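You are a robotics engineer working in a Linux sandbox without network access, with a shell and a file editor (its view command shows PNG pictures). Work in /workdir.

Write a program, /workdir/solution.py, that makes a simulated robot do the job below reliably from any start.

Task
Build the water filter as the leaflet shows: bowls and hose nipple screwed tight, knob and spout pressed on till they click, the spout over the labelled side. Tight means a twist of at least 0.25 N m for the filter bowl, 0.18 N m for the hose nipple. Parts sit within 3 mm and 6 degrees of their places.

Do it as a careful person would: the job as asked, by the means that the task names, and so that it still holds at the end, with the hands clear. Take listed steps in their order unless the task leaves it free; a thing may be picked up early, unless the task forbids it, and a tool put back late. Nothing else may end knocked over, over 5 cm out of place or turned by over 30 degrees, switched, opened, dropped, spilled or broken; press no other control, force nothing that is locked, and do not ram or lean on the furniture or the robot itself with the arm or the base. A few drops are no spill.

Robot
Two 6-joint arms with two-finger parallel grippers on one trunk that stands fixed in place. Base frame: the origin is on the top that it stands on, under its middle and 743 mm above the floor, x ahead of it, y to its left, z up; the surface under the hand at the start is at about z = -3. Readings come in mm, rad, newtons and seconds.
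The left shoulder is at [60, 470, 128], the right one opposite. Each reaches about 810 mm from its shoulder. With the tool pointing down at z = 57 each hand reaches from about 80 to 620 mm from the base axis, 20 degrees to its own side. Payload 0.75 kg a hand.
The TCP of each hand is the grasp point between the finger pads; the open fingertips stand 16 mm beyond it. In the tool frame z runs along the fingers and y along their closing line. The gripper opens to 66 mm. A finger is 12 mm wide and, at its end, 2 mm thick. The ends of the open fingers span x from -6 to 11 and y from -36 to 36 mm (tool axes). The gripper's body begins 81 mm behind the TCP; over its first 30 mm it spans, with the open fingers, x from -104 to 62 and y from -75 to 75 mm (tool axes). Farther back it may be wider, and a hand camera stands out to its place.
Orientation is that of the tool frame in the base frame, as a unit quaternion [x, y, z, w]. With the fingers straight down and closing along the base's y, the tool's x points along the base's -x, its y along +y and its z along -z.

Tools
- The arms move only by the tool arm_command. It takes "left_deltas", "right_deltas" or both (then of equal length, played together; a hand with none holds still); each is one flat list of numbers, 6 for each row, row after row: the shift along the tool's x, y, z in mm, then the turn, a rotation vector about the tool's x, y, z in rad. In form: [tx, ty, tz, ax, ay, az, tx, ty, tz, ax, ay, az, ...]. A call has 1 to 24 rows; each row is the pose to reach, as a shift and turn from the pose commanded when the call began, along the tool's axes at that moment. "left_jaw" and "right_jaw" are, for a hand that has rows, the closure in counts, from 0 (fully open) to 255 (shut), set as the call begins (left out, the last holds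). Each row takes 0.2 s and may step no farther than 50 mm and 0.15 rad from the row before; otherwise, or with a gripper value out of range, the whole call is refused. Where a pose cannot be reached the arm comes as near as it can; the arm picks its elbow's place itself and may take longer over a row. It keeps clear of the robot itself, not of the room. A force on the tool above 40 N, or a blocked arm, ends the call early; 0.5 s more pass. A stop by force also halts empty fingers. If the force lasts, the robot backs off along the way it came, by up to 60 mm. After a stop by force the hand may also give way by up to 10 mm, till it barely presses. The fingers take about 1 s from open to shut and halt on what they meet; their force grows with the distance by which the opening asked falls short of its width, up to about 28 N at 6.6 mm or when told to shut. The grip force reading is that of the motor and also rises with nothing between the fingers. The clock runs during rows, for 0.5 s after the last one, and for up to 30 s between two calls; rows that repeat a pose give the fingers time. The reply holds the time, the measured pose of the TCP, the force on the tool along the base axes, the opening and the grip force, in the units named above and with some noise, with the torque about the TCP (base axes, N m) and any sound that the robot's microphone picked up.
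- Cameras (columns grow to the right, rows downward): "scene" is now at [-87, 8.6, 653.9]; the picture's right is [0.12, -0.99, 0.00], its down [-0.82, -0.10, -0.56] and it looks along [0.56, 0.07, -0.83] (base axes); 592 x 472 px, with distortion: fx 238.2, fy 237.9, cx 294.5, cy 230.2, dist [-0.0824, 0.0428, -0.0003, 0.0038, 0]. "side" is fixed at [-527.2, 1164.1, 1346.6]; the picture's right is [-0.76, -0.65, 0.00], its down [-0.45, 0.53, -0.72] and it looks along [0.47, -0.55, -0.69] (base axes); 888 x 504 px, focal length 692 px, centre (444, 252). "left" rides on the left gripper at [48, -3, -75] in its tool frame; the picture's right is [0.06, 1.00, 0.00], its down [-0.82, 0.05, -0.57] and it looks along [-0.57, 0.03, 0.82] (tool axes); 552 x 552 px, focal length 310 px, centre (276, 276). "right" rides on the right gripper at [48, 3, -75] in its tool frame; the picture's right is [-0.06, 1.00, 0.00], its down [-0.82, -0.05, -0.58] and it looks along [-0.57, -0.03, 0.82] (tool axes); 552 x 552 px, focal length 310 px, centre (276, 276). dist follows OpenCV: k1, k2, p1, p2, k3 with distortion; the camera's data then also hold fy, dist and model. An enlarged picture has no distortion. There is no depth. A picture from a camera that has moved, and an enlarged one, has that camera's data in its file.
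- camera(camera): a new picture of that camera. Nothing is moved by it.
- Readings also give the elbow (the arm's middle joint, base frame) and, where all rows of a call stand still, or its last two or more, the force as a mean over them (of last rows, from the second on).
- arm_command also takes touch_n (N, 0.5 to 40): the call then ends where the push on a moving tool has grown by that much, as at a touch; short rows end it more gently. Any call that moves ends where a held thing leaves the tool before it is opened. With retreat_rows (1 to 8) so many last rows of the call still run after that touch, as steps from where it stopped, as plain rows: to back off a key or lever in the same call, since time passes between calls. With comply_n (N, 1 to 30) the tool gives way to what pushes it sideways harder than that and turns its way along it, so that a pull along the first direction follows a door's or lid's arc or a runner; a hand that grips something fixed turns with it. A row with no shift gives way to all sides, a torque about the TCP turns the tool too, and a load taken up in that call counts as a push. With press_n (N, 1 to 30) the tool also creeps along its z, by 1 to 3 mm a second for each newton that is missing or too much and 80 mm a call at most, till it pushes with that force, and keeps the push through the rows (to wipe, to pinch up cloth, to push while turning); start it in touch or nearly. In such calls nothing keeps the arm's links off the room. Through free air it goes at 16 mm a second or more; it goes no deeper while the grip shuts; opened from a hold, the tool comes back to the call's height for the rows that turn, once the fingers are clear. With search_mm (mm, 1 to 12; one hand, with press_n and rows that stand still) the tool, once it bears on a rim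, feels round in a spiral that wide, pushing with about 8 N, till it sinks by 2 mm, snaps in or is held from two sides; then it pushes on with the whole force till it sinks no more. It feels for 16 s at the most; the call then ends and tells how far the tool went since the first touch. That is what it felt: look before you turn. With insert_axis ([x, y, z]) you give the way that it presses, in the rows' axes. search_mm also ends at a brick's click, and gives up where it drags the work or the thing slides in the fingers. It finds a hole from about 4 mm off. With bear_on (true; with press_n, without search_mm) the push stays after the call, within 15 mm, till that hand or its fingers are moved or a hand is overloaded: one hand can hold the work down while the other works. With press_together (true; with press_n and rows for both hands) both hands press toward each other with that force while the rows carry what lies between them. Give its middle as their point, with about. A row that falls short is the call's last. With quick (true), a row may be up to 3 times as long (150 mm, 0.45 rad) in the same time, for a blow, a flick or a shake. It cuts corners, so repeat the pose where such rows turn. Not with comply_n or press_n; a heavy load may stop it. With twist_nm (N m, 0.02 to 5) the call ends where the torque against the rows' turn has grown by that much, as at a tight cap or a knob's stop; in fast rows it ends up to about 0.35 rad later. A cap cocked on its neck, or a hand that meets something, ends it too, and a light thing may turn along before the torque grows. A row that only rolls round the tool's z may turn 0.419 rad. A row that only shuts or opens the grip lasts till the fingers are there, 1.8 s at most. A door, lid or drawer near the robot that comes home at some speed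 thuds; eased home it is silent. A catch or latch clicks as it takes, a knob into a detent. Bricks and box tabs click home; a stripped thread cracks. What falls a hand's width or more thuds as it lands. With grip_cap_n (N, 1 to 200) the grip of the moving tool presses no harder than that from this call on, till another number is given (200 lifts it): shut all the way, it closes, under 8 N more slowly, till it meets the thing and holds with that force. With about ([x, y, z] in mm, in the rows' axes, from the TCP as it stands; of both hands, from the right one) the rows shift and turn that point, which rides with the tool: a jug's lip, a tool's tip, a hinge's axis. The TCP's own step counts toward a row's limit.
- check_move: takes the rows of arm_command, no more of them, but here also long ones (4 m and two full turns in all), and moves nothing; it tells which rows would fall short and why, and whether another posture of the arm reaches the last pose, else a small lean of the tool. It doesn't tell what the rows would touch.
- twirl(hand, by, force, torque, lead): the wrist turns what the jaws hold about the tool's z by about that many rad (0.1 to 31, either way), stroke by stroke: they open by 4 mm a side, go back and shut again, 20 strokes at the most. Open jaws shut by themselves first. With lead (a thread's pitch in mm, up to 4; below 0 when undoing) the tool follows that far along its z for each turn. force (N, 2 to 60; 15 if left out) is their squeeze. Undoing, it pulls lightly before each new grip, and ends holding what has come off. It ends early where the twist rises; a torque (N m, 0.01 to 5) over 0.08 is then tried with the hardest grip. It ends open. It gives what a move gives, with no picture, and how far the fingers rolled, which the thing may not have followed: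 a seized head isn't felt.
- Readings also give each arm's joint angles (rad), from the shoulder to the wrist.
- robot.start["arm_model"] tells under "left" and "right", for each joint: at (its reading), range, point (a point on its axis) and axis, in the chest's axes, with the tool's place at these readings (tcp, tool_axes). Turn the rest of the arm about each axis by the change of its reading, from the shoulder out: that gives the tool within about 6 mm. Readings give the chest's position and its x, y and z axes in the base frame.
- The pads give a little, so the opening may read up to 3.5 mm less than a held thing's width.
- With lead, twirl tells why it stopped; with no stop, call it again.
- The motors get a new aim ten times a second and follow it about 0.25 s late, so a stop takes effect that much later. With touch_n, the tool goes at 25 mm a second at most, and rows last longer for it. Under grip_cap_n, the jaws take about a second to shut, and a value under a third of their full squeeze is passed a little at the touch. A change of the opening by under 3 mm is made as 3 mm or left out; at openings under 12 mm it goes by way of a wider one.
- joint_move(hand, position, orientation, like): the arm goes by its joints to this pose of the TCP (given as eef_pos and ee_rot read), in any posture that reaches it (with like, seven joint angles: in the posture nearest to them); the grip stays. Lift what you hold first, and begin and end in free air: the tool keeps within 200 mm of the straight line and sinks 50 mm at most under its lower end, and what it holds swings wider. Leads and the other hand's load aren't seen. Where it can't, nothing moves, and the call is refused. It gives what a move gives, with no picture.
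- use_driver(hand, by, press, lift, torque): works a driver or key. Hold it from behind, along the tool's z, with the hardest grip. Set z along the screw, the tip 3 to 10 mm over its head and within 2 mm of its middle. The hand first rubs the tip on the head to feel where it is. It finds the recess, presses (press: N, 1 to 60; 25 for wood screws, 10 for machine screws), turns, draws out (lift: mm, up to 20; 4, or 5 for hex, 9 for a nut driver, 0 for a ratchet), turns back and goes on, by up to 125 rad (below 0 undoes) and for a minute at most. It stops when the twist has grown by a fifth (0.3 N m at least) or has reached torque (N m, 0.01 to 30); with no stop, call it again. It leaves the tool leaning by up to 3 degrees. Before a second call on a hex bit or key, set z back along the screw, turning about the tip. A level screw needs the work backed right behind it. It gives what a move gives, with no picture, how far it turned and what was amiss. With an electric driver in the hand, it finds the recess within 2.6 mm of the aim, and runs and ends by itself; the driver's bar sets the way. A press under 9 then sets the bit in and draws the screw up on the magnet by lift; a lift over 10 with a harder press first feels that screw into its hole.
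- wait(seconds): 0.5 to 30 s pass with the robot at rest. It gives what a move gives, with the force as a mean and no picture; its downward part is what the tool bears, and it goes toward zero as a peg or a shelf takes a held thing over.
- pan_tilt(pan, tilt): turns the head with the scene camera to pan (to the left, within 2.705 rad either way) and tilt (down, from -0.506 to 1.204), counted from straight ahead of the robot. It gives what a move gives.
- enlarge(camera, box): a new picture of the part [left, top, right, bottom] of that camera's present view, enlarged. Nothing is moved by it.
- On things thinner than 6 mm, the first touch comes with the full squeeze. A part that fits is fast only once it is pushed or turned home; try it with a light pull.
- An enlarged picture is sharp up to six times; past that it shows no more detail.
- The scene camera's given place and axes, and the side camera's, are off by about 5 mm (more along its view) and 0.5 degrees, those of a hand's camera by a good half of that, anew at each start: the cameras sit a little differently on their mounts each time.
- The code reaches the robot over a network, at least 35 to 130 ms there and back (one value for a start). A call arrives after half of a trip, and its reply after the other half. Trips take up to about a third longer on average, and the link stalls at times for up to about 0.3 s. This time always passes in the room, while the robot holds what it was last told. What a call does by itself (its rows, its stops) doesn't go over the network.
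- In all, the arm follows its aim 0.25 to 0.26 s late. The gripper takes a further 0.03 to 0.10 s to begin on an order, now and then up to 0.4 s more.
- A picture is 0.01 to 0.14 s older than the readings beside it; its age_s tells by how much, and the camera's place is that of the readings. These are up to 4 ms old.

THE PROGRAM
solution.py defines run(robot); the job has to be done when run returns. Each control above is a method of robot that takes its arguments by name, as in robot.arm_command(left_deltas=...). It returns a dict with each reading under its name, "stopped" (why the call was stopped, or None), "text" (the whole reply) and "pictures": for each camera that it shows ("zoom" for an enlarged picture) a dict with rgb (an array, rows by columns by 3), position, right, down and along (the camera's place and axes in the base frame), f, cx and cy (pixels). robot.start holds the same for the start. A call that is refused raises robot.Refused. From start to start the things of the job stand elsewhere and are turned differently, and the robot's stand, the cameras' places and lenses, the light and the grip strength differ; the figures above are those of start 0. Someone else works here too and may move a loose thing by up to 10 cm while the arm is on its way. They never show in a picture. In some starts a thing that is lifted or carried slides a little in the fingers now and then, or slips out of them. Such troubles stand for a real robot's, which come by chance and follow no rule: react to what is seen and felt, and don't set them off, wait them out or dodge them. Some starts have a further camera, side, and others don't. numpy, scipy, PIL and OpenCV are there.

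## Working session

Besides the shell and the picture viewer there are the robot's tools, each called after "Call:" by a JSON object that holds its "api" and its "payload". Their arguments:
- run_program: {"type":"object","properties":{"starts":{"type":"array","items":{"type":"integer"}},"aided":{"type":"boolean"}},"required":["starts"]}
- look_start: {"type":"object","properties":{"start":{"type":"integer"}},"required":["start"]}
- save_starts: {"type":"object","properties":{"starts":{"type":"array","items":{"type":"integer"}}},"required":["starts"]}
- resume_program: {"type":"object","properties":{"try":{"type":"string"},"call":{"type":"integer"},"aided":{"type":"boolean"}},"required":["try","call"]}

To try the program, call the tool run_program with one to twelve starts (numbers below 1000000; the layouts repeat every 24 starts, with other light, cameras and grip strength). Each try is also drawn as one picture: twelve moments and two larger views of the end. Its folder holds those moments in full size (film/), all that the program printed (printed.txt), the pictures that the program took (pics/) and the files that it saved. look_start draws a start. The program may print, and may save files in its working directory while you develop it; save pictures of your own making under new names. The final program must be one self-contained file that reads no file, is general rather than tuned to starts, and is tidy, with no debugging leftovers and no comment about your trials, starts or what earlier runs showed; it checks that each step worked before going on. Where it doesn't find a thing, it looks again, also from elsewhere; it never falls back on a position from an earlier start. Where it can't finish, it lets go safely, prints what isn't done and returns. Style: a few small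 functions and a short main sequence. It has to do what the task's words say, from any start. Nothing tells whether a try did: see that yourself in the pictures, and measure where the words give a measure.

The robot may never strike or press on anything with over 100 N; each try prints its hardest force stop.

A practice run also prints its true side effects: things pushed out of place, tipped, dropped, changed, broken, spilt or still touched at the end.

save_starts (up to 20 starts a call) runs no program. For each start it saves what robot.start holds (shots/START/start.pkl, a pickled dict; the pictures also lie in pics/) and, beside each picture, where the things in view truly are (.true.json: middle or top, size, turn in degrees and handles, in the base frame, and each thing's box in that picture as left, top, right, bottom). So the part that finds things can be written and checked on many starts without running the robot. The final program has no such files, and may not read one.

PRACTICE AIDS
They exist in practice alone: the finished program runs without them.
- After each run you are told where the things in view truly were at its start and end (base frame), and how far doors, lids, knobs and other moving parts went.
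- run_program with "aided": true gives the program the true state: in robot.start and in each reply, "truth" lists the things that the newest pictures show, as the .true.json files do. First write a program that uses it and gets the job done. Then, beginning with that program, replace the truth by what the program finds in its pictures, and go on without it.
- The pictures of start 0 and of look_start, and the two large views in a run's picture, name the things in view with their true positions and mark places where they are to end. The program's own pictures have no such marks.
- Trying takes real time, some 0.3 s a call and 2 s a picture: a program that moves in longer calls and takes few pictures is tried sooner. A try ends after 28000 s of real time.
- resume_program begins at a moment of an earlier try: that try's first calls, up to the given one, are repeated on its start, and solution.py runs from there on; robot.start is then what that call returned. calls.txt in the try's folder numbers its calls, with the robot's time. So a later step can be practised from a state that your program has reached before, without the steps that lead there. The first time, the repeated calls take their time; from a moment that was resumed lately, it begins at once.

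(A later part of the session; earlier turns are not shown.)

```bash
cd /workdir && wc -l src/*.py && cat build.sh && cat lg
```

```text
  122 src/a_core.py
  307 src/b_see.py
   71 src/c_parts.py
  340 src/d_move.py
  333 src/e_world.py
  216 src/f_handle.py
  260 src/g_job.py
   14 src/x_cal.py
   26 src/x_probe.py
   18 src/x_tiles.py
   89 src/z_dev.py
 1796 total
#!/bin/sh
cd /workdir/src; cat a_core.py b_see.py c_parts.py d_move.py e_world.py f_handle.py g_job.py "$@" > ../solution.py
#!/bin/sh
# lg RUN [grep-pattern]
grep -v "^  File\|^    \|^Traceback" /workdir/runs/$1/log.txt | sed -e "s/ the commanded pose is now the measured one.*//" -e 's/  */ /g' -e 's/\[ /[/g' | grep -E "${2:-.}" | cut -c1-${3:-170}
```

```bash
cd /workdir && cat src/a_core.py src/b_see.py src/c_parts.py
```

```text
"""Builds the water filter with two arms.

The filter head is the yardstick: both arms and all cameras are calibrated on it, and every part
is then found, taken, measured in the hand, fitted and checked by matching outlines to pictures.
Lengths are in mm, angles in rad, and poses are 4 x 4 matrices.
"""
import itertools
from dataclasses import dataclass

import cv2
import numpy as np
from numpy.linalg import inv, norm
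from scipy.sparse.csgraph import dijkstra
from scipy.spatial.transform import Rotation

X, Y, Z = range(3)
DEG = np.pi / 180


class Trouble(Exception):
    """A step did not work."""


# ------------------------------------------------------------------ poses and fitting

def to_pose(vector):
    """The pose(s) for a shift followed by a rotation vector."""
    vector = np.asarray(vector, float)
    pose = np.tile(np.eye(4), vector.shape[:-1] + (1, 1))
    turns = Rotation.from_rotvec(vector[..., 3:].reshape(-1, 3)).as_matrix()
    pose[..., :3, :3] = turns.reshape(vector.shape[:-1] + (3, 3))
    pose[..., :3, 3] = vector[..., :3]
    return pose


def to_vector(pose):
    turns = Rotation.from_matrix(pose[..., :3, :3].reshape(-1, 3, 3)).as_rotvec()
    return np.concatenate([pose[..., :3, 3], turns.reshape(pose.shape[:-2] + (3,))], -1)


def shift(x=0.0, y=0.0, z=0.0):
    offset = np.stack(np.broadcast_arrays(x, y, z), -1)
    pose = np.tile(np.eye(4), offset.shape[:-1] + (1, 1))
    pose[..., :3, 3] = offset
    return pose


def spin(axis, angle):
    pose = np.tile(np.eye(4), np.shape(angle) + (1, 1))
    a, b = (axis + 1) % 3, (axis + 2) % 3
    pose[..., a, a] = pose[..., b, b] = np.cos(angle)
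    pose[..., b, a], pose[..., a, b] = np.sin(angle), -np.sin(angle)
    return pose


def apply(pose, points):
    """The points (n x 3) carried by the pose(s)."""
    return points @ np.swapaxes(pose[..., :3, :3], -1, -2) + pose[..., None, :3, 3]


def origin(pose):
    return pose[..., :3, 3]


def lean(pose):
    """The angle between a pose's z axis and the vertical."""
    return np.arccos(np.clip(pose[..., 2, 2], -1, 1))


def unit(vectors):
    return vectors / (norm(vectors, axis=-1, keepdims=True) + 1e-9)


def jacobian(function, x, step=1e-4):
    value = function(x)
    return np.stack([function(x + d) - value for d in step * np.eye(len(x))], -1) / step


def solve(misses, x, outlier, rounds=3):
    """Robust least squares for unknowns of unit spread; misses over `outlier` count less."""
    for _ in range(rounds):
        miss, slope = misses(x), jacobian(misses, x)
        weighted = slope.T / (1 + (miss / outlier) ** 2)
        x = x - np.linalg.solve(weighted @ slope + np.eye(len(x)), weighted @ miss + x)
    return x


# ------------------------------------------------------------------ the arms' kinematics

LOWEST = np.array([-2.2, -1.7, 0.42, -2.0, 0.3, -2.97])
HIGHEST = np.array([2.2, 1.15, 2.95, 2.0, 2.12, 2.97])
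SOFTNESS = np.array([0, 0.16, 0.18, 0.2, 0.6, 0]) * DEG  # per N m
ELBOW_OFFSET, LINK, HAND_LENGTH = 59.55, 300.0, 199.7


def frames(q):
    """Elbow, wrist and tool poses, seen from the shoulder, for joint angles q."""
    q = np.moveaxis(q, -1, 0)
    elbow = spin(Z, q[0]) @ spin(Y, q[1]) @ shift(ELBOW_OFFSET, 0, LINK) @ spin(Y, q[2])
    wrist = elbow @ shift(z=LINK) @ spin(Z, q[3]) @ spin(Y, q[4])
    return elbow, wrist, wrist @ spin(Z, q[5]) @ shift(z=HAND_LENGTH)


def joint_angles(tool):
    """The joint angles for tool pose(s) seen from the shoulder; out of reach, the arm is straight."""
    x, y, z = np.moveaxis(origin(tool) - HAND_LENGTH * tool[..., :3, 2], -1, 0)
    upper, skew = np.hypot(ELBOW_OFFSET, LINK), np.arctan2(ELBOW_OFFSET, LINK)
    cosine = (x * x + y * y + z * z - upper ** 2 - LINK ** 2) / (2 * upper * LINK)
    bend = np.arccos(np.clip(cosine, -1, 1))
    swing = np.arctan2(y, x)
    pitch = np.arctan2(np.hypot(x, y), z) - np.arctan2(LINK * np.sin(bend), upper + LINK * np.cos(bend))
    hand = spin(Y, -pitch - bend) @ spin(Z, -swing) @ tool
    return np.stack([swing, pitch - skew, bend + skew, np.arctan2(hand[..., 1, 2], hand[..., 0, 2]),
                     lean(hand), np.arctan2(hand[..., 2, 1], -hand[..., 2, 0])], -1)


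def sag(q, load=0.0):
    """How far the soft joints give way to the arm's weight and to a load, in N, at the tool."""
    def energy(angles):
        return 1e-3 * np.dot([8.4, 8.4, 3.3 + load], [frame[2, 3] for frame in frames(angles)])
    return -jacobian(energy, q) * SOFTNESS


# ------------------------------------------------------------------ shapes
# A piece gives its outline as an eye sees it: points, and normals that point away from the piece.

def circle(count):
    angles = np.arange(count) * 2 * np.pi / count
    return np.c_[np.cos(angles), np.sin(angles), np.zeros(count)]


class Lathe:
    """A solid of revolution about z; its profile (radius, height) runs anticlockwise."""
    GRID = 4

    def __init__(self, profile, centre=(0, 0, 0), tinted=True):
        self.profile, self.centre, self.tinted = np.array(profile, float), np.array(centre, float), tinted
        self.sides = np.roll(self.profile, -1, 0) - self.profile
        self.normals = unit(self.sides[:, ::-1] * [1, -1])
        self.low = np.array([0, self.profile[:, 1].min() - 1])
        corners = np.round((self.profile - self.low) * self.GRID).astype(np.int32)
        self.section = cv2.fillPoly(np.zeros(corners.max(0)[::-1] + 3, np.uint8), [corners], 1)

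    def hides(self, points, eye):
        middle = self.centre + [0, 0, self.profile[:, 1].mean()]
        size, way = norm(self.profile - [0, self.profile[:, 1].mean()], axis=1).max(), unit(eye - points)
        steps = np.maximum(((middle - points) * way).sum(1)[:, None] + np.arange(-size, size, 1.3), 2)
        sight = points[:, None] - self.centre + way[:, None] * steps[..., None]
        cell = (np.stack([np.hypot(sight[..., 0], sight[..., 1]), sight[..., 2]], -1) - self.low) * self.GRID
        cell = np.clip(cell + 0.5, 0, np.array(self.section.shape[::-1]) - 1).astype(int)
        return self.section[cell[..., 1], cell[..., 0]].any(1)

    def outline(self, eye):
        local, up = eye - self.centre, np.array([0, 0, 1.0])
        found = []
        for (r, z), side, before, after in zip(self.profile, self.sides, np.roll(self.normals, 1, 0), self.normals):
            if r > 0 and before[0] * after[1] > before[1] * after[0] + 0.05:
                spokes = circle(int(16 + 1.5 * r))
                points = spokes * r + up * z
                sight = local - points
                faces = [spokes * n[0] + up * n[1] for n in (before, after)]
                facing = [(face * sight).sum(1) > 0 for face in faces]
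                shows = (facing[0] != facing[1]) | (facing[0] & (before @ after < 0.4))
                outward = unit(faces[0] + faces[1])
                normals = unit(np.cross(np.cross(up, spokes), sight))
                normals *= np.sign((normals * outward).sum(1))[:, None]
                found.append(np.c_[points, normals, outward][shows])
            if after[0] > 0.3 and norm(side) > 3:
                cosine = (after[0] * r - after[1] * (local[2] - z)) / (after[0] * norm(local[:2]) + 1e-9)
                steps = [r, z] + np.linspace(0, 1, int(norm(side) / 2.5) + 3)[1:-1, None] * side
                for sign in (-1, 1) if abs(cosine) < 1 else ():
                    angle = np.arctan2(local[1], local[0]) + sign * np.arccos(cosine)
                    plane = np.array([[np.cos(angle), np.sin(angle), 0], up])
                    found.append(np.c_[steps @ plane, np.tile(after @ plane, (len(steps), 2))])
        found = np.vstack(found)
        points = found[:, :3] + self.centre
        shows = ~self.hides(points + 0.5 * found[:, 6:], eye)
        return points[shows], found[shows, 3:6]


class Block:
    """A flat polygon, or a convex solid of which the given edges may show."""
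    tinted = False

    def __init__(self, corners, edges=((0, 1), (1, 2), (2, 3), (3, 0)), spacing=7.0):
        self.corners, self.edges, self.spacing = np.array(corners, float), edges, spacing

    def outline(self, eye):
        found = [np.zeros((0, 6))]
        for a, b in self.corners[np.array(self.edges)]:
            normal = unit(np.cross(b - a, eye - a))
            offsets = (self.corners - a) @ normal
            if offsets.min() > -1e-4 or offsets.max() < 1e-4:
                points = np.linspace(a, b, int(norm(b - a) / self.spacing) + 3)[1:-1]
                found.append(np.c_[points, np.tile(-np.sign(offsets.sum()) * normal, (len(points), 1))])
        return np.hsplit(np.vstack(found), 2)


class Tube:
    """A bent pipe."""
    tinted = False

    def __init__(self, line, radius):
        self.line, self.radius = np.array(line, float), radius

    def outline(self, eye):
        normals = unit(np.cross(np.gradient(self.line, axis=0), eye - self.line))
        normals = np.r_[normals, -normals]
        return np.r_[self.line, self.line] + self.radius * normals, normals


class Shape:
    """Pieces made to a scale; its core is some points inside the pieces that have its colour."""

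    def __init__(self, pieces, colour='', scale=1.0):
        self.pieces, self.colour, self.scale = pieces, colour, scale
        rims = [piece.outline(np.array([x, 0, 400])) for piece in pieces if piece.tinted for x in (-250, 250)]
        core = np.vstack([points - 1.8 * normals for points, normals in rims] or [np.zeros(3)])
        self.core = scale * core[::len(core) // 30 + 1]

    def outline(self, eye):
        points, normals = zip(*(piece.outline(eye / self.scale) for piece in self.pieces))
        return np.vstack(points) * self.scale, np.vstack(normals)

    def hides(self, points, eye):
        solids = [piece for piece in self.pieces if isinstance(piece, Lathe)]
        return np.any([solid.hides(points / self.scale, eye / self.scale) for solid in solids], 0)


def rectangle(x0, x1, y0, y1, z):
    return [(x0, y0, z), (x1, y0, z), (x1, y1, z), (x0, y1, z)]


def finger_section(opening, back):
    """The corners of the left finger's cross-section, so far back from its tip, in tool axes."""
    return np.array(rectangle(-1.55 - 0.356 * back, 8.61 + 0.195 * back, opening / 2 + 0.12 + 0.098 * back,
                              opening / 2 + 0.94 + 0.461 * back, 17.06 - back))


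def fingers(opening, length):
    corners = np.r_[finger_section(opening, 0), finger_section(opening, length)]
    edges = [(k, (k + 1) % 4) for k in range(4)] + [(k, k + 4) for k in range(4)]
    return Shape([Block(corners * [1, side, 1], edges, 1.5) for side in (1, -1)])


# ------------------------------------------------------------------ pictures

COLOURS = {  # hue in degrees, saturation and value: each from, to
    'blue': ((185, 255), (0.35, 1), (0.12, 1)),
    'green': ((75, 175), (0.3, 1), (0.1, 1)),
    'red': ((335, 388), (0.5, 1), (0.15, 1)),
    'orange': ((355, 405), (0.45, 1), (0.2, 1)),
    'black': ((0, 360), (0, 1), (0, 0.3)),
    'grey': ((0, 360), (0, 0.3), (0.13, 0.8)),
    'white': ((0, 360), (0, 0.35), (0.3, 1)),
    '': ((0, 360), (0, 1), (0, 1)),
}


class View:
    """An undistorted picture with the pose of its camera; it should show at `least` that share of a thing."""

    def __init__(self, picture, pose, least=0.7):
        self.pose, self.focal, self.least = pose, picture['f'], least
        self.centre = np.array([picture['cx'], picture['cy']]) - 0.5
        self.rgb = cv2.GaussianBlur(picture['rgb'].astype(np.float32), (0, 0), 0.8)
        self.clear = np.zeros(self.rgb.shape[:2], np.uint8)
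        self.clear[4:-4, 4:-4] = 1
        self.blockers, self.layers = [], {}

    def project(self, points):
        local = (points - origin(self.pose)) @ self.pose[:3, :3]
        return local[..., :2] / np.maximum(local[..., 2:], 5) * self.focal + self.centre

    def density(self, point):
        """Pixels per mm at a point."""
        return self.focal / max((point - origin(self.pose)) @ self.pose[:3, 2], 30)

    def mask(self, corners):
        hull = cv2.convexHull(np.round(self.project(corners)).astype(np.int32))
        cv2.fillConvexPoly(self.clear, hull, 0)
        cv2.polylines(self.clear, [hull], True, 0, int(1.6 * self.density(corners[0])) + 3)

    def read(self, layer, pixels):
        x, y = (np.clip(pixels[..., k] + 0.5, 0, layer.shape[1 - k] - 1).astype(int) for k in (0, 1))
        return layer[y, x]

    def tint(self, colour):
        if colour not in self.layers:
            hue, saturation, value = cv2.split(cv2.cvtColor(self.rgb / 255, cv2.COLOR_RGB2HSV))
            (h0, h1), (s0, s1), (v0, v1) = COLOURS[colour]
            self.layers[colour] = (((hue - h0) % 360 <= h1 - h0) & (s0 <= saturation) & (saturation <= s1)
                                   & (v0 <= value) & (value <= v1))
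        return self.layers[colour]

    def grain(self, blur):
        """The direction of the edges near each pixel, as a complex number of twice their angle."""
        blur = 1.5 ** round(np.log(max(blur, 1)) / np.log(1.5))
        if blur not in self.layers:
            slope = (cv2.Sobel(self.rgb, -1, 1, 0) + 1j * cv2.Sobel(self.rgb, -1, 0, 1)) / 8
            square = (slope ** 2).sum(2)
            sums = np.dstack([square.real, square.imag, (abs(slope) ** 2).sum(2)]).astype(np.float32)
            sums = cv2.GaussianBlur(sums, (0, 0), blur)
            self.layers[blur] = (sums[..., 0] + 1j * sums[..., 1]) / (sums[..., 2] + 6 + 14 / blur)
        return self.layers[blur]

    def outline(self, shape, pose):
        """The points of the shape's unhidden outline, and its normals in the picture."""
        points, normals = shape.outline(origin(inv(pose) @ self.pose))
        shows = np.ones(len(points), bool)
        for blocker, place in self.blockers:
            seen_from = inv(place)
            shows &= ~blocker.hides(apply(seen_from @ pose, points + 0.5 * normals), origin(seen_from @ self.pose))
        points, normals = points[shows], normals[shows]
        across = self.project(apply(pose, points + 0.1 * normals)) - self.project(apply(pose, points))
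        return points, unit(across)


def colour_match(view, shape, poses):
    """Scores, up to 1, for how much of the shape has its colour at each pose."""
    pixels = view.project(apply(poses, shape.core))
    clear = view.read(view.clear, pixels)
    share = (clear * view.read(view.tint(shape.colour), pixels)).sum(-1) / np.maximum(clear.sum(-1), 0.4 * len(shape.core))
    return np.minimum(share / 0.7, 1) if shape.colour else np.ones_like(share)


def match(view, shape, poses, slack):
    """Scores, up to 1, for how well the shape fits the picture at many like poses, within `slack` mm."""
    middle = poses[len(poses) // 2]
    points, across = (column[::len(column) // 90 + 1] for column in view.outline(shape, middle))
    pixels = view.project(apply(poses, points))
    clear = view.read(view.clear, pixels)
    grain = view.read(view.grain(slack * view.density(origin(middle))), pixels)
    agreement = (clear * (grain * (across @ [1, -1j]) ** 2).real).sum(1)
    return agreement / np.maximum(clear.sum(1), max(view.least * len(points), 10)) * colour_match(view, shape, poses)


def search(view, shape, level, area, count):
    """The best `count` places for the upright shape on a level, within an area (x0, x1, y0, y1)."""
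    grid = np.mgrid[area[0]:area[1]:3.0, area[2]:area[3]:3.0].reshape(2, -1).T
    poses = shift(*grid.T, level)
    shows = view.read(view.clear, view.project(origin(poses) + shape.core.mean(0))) > 0
    shows[shows] = colour_match(view, shape, poses[shows]) > 0.5
    poses, blocks = poses[shows], grid[shows] // 45 @ [1000, 1]
    found = []
    for block in np.unique(blocks):
        scores = match(view, shape, poses[blocks == block], 1.5)
        found.append((scores.max(), poses[blocks == block][scores.argmax()]))
    return [pose for score, pose in apart(found)[:count] if score > 0.15]


def apart(found, gap=25):
    """The (score, pose, ...) entries, best first, without those that lie close to a better one."""
    kept = []
    for entry in sorted(found, key=lambda entry: -entry[0]):
        if all(norm(origin(entry[1] - other[1])[:2]) > gap for other in kept):
            kept.append(entry)
    return kept


def hunt(views, shape, pose, spread, frame, slack):
    """A coarse fit: tries ever narrower clouds of poses, spread about `frame` by `spread`."""
    random = np.random.default_rng(0)
    mean, cloud = np.zeros(6), np.diag(spread)
    for share in np.geomspace(slack, 0.7, 7):
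        tries = mean + random.normal(size=(1201, 6)) @ cloud
        tries[600] = mean
        poses = frame @ to_pose(tries) @ inv(frame) @ pose
        best = tries[np.argsort(sum(match(view, shape, poses, share) for view in views))[-40:]]
        mean, cloud = best.mean(0), 1.2 * np.linalg.cholesky(np.cov(best.T) + np.diag(0.02 * spread + 1e-7) ** 2).T
    return frame @ to_pose(mean) @ inv(frame) @ pose


@dataclass
class Edges:
    """Outline points, and where their edges were found in a picture."""
    view: View
    points: np.ndarray
    pixels: np.ndarray
    across: np.ndarray
    density: float
    expected: float

    def misses(self, pose):
        """How far, in mm, the points at this pose lie from their edges."""
        return ((self.view.project(apply(pose, self.points)) - self.pixels) * self.across).sum(1) / self.density


def find_edges(view, shape, pose, reach):
    points, across = view.outline(shape, pose)
    density = view.density(apply(pose, points).mean(0) if len(points) else origin(pose))
    pixels = view.project(apply(pose, points))
    clear = view.read(view.clear, pixels) > 0
    expected = max(clear.sum(), 0.35 * len(points), 15)
    points, across, pixels = points[clear], across[clear], pixels[clear]
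    if not len(points):
        return Edges(view, points, pixels, across, density, expected)
    span = max(1.5, reach * density)
    steps = np.arange(-int(2 * span) - 3, int(2 * span) + 4) / 2
    line = (pixels[:, None] + across[:, None] * steps[:, None]).astype(np.float32)
    colours = cv2.remap(view.rgb, line, None, cv2.INTER_LINEAR, borderMode=cv2.BORDER_REPLICATE)
    jump = norm(colours[:, 4:] - colours[:, :-4], axis=2)
    left, peak, right, steps = jump[:, :-2], jump[:, 1:-1], jump[:, 2:], steps[3:-3]
    merit = (peak >= left) * (peak >= right) * peak / (peak + 15) * (1 - 0.4 * (steps / span) ** 2)
    best = np.arange(len(points)), merit.argmax(1)
    between = 0.25 * (left - right)[best] / np.minimum((left - 2 * peak + right)[best], -1e-6)
    pixels = pixels + across * (steps[best[1]] + np.clip(between, -0.5, 0.5))[:, None]
    along = (view.read(view.grain(1.5), pixels) * (across @ [1, -1j]) ** 2).real
    good = (merit[best] > 0.2) & (along > 0.2) & (view.read(view.clear, pixels) > 0)
    return Edges(view, points[good], pixels[good], across[good], density, expected)


def refine(views, shape, pose, spread, frame=None, reaches=(2.5, 1.6, 1.0, 0.6)):
    """Fits a pose to the edges; it is known within `spread` about `frame`. Also gives the share of edges that fit."""
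    frame = pose if frame is None else frame
    rest = inv(frame) @ pose

    def posed(x):
        return frame @ to_pose(x * spread) @ rest

    x = np.zeros(6)
    for reach in reaches:
        found = [find_edges(view, shape, posed(x), reach) for view in views]
        grains = [max(0.2, 0.25 * reach, 0.5 / edges.density) for edges in found]
        x = solve(lambda x: np.concatenate([edges.misses(posed(x)) / (1.5 * grain)
                                            for edges, grain in zip(found, grains)]), x, 0.7, 2)
    fits = sum((abs(edges.misses(posed(x))) < 2 * grain).sum() for edges, grain in zip(found, grains))
    return posed(x), fits / sum(edges.expected for edges in found)


# ------------------------------------------------------------------ the filter, at scale 1
# Head axes: the origin is in the floor of the middle socket, y points to the inlet, the labels lie toward -x.

HEAD_HEIGHT = 39.3
SOCKETS = [(0, 101), (0, 0), (0, -101)]
INLET, OUTLET, STEM = (-0.3, 184.1), (-37.3, -188.2), (26.5, -188.3)
SOCKET_RING = [(34, 0), (39, 0), (39, 13.75), (36, 13.75), (34, 11.5)]
SPIGOT = [(0, 0), (7.5, 0), (7.5, 13.6), (4.1, 19.8), (0, 19.8)]
SPOUT_COLLAR = [(12.6, 16), (12.6, 40), (10.6, 40.8), (4.9, 43.7)]
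STAND_BOSS = [(0, -6), (19.2, -6), (19.2, 16)]
SPOUT_LINE = ([(0, 0, z) for z in np.linspace(48, 138, 25)]
              + [(32 - 32 * np.cos(a), 0, 141 + 32 * np.sin(a)) for a in np.linspace(0, np.pi, 26)]
              + [(64, 0, z) for z in np.linspace(137, 127, 4)])

SPOUT_LEAN = shift(-0.5) @ spin(Y, 0.03)  # in its stand
RACK_HEIGHT, STAND_HEIGHT = 16.8, 20.0

PIECES = {
    'socket': [Lathe(SOCKET_RING), Lathe(SPIGOT)],
    'head': [Lathe(profile, (*place, 0)) for place in SOCKETS for profile in (SOCKET_RING, SPIGOT)]
    + [Lathe([(7.3, 0), (11.1, 0), (11.1, 19.9), (8.8, 19.9), (7.3, 18.4)], (*INLET, 0), False),
       Block(rectangle(-68.84, 57.65, -228.4, 217.3, -2.27))]
    + [Block(rectangle(-64.08, -52.75, y - 31.14, y + 31.14, 0)) for _, y in SOCKETS[1:]],
    'sieve': [Lathe([(0, 14.7), (10.25, 14.7), (10.25, 17.9), (4.4, 17.9), (4.4, 28.4), (0, 28.4)])],
    'nipple': [Lathe([(0, 0), (16, 0), (16, 22.4), (13.8, 26.8), (5.6, 26.8), (5.6, 39.8), (4.9, 47), (0, 47)])],
    'seal': [Lathe([30.33, 0] + 2.15 * circle(12)[:, :2] + [0, 2.15])],
    'cartridge': [Lathe([(8.45, 0), (22.2, 0), (22.2, 106.2), (9.65, 106.2), (8.45, 104.6)])],
    'plug': [Lathe([(0, 0), (6.6, 0), (7.6, 2), (7.6, 10.5), (15.9, 10.5), (15.9, 13.7), (6.7, 13.7), (6.7, 26.4),
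                    (0, 26.4)])],
    'bowl': [Lathe([(28, 0), (32.8, 0), (32.8, 18.6), (28, 18.6)]),
             Lathe([(0, 128.5), (21, 128.5), (19.1, 148.3), (0, 148.3)])],
    'knob': [Lathe([(0, 0), (16.2, 0), (16.2, 20.2), (14.5, 22.7), (0, 22.7)])],
    'spout': [Lathe([(0, 0), (5, 0), (6, 1.5), (6, 16), *SPOUT_COLLAR, (0, 43.7)]), Tube(SPOUT_LINE, 4.9)],
    'boss': [Lathe([*STAND_BOSS, (0, 16)])],
    'post': [Lathe([*STAND_BOSS, *SPOUT_COLLAR, (4.9, 100), (0, 100)])],
    'stand': [Lathe([*STAND_BOSS, *SPOUT_COLLAR, (0, 43.7)]), Block(rectangle(-37.5, 37.5, -37.5, 37.5, -6), spacing=3),
              Tube(apply(SPOUT_LEAN, np.array(SPOUT_LINE)), 4.9)],
}


@dataclass
class Kind:
    """A sort of part. Its own heights count from its foot; the last four are its foot's, in head axes."""
    form: str
    colour: str
    count: int
    usual: float  # the score of a clear sighting
    radius: float
    height: float
    waist: float  # the width that the fingers take
    floor: float  # how far down the fingertips go
    force: float  # the most that it is pushed in with while it is held, in N
    top: float  # where it is clear of all that stands in its place
    mouth: float  # where it begins to go in
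    rest: float  # where it is let go
    seat: float  # where it ends


KINDS = {
    'sieve': Kind('sieve', 'green', 1, 0.53, 10.4, 28.4, 9.2, 20.8, 8, 19.9, 19.9, 5.1, 5.1),
    'nipple': Kind('nipple', 'grey', 1, 0.52, 15.8, 47.2, 31.6, 10, 0, 33.4, 23, 17, 11.1),
    'seal': Kind('seal', 'red', 3, 0.63, 32.5, 4.3, 4.3, -1.8, 0, 19.8, 17, 17, -0.45),
    'sediment cartridge': Kind('cartridge', 'white', 1, 0.82, 22.3, 106.2, 44.6, 88, 8, 19.8, 19.8, -0.7, -0.7),
    'carbon cartridge': Kind('cartridge', 'black', 1, 0.82, 22.3, 106.2, 44.6, 88, 8, 19.8, 19.8, -0.7, -0.7),
    'clay cartridge': Kind('cartridge', 'orange', 1, 0.78, 22.3, 106.2, 44.6, 88, 8, 19.8, 19.8, -0.7, -0.7),
    'plug': Kind('plug', 'blue', 3, 0.62, 15.9, 26.4, 13.3, 17.3, 28, 105.5, 105.5, 94.8, 94.8),
    'bowl': Kind('bowl', 'white', 3, 0.8, 33.5, 148.7, 41, 133, 0, 121.4, 13.75, 10.3, 3.3),
    'knob': Kind('knob', 'blue', 1, 0.87, 15.9, 22.7, 31.8, 9, 12, 21.6, 21.6, 10.2, 9.2),
    'spout': Kind('spout', '', 1, 0.5, 13, 178, 9.8, 45, 16, 18.5, 18.5, 4.5, 2.5),
}
```

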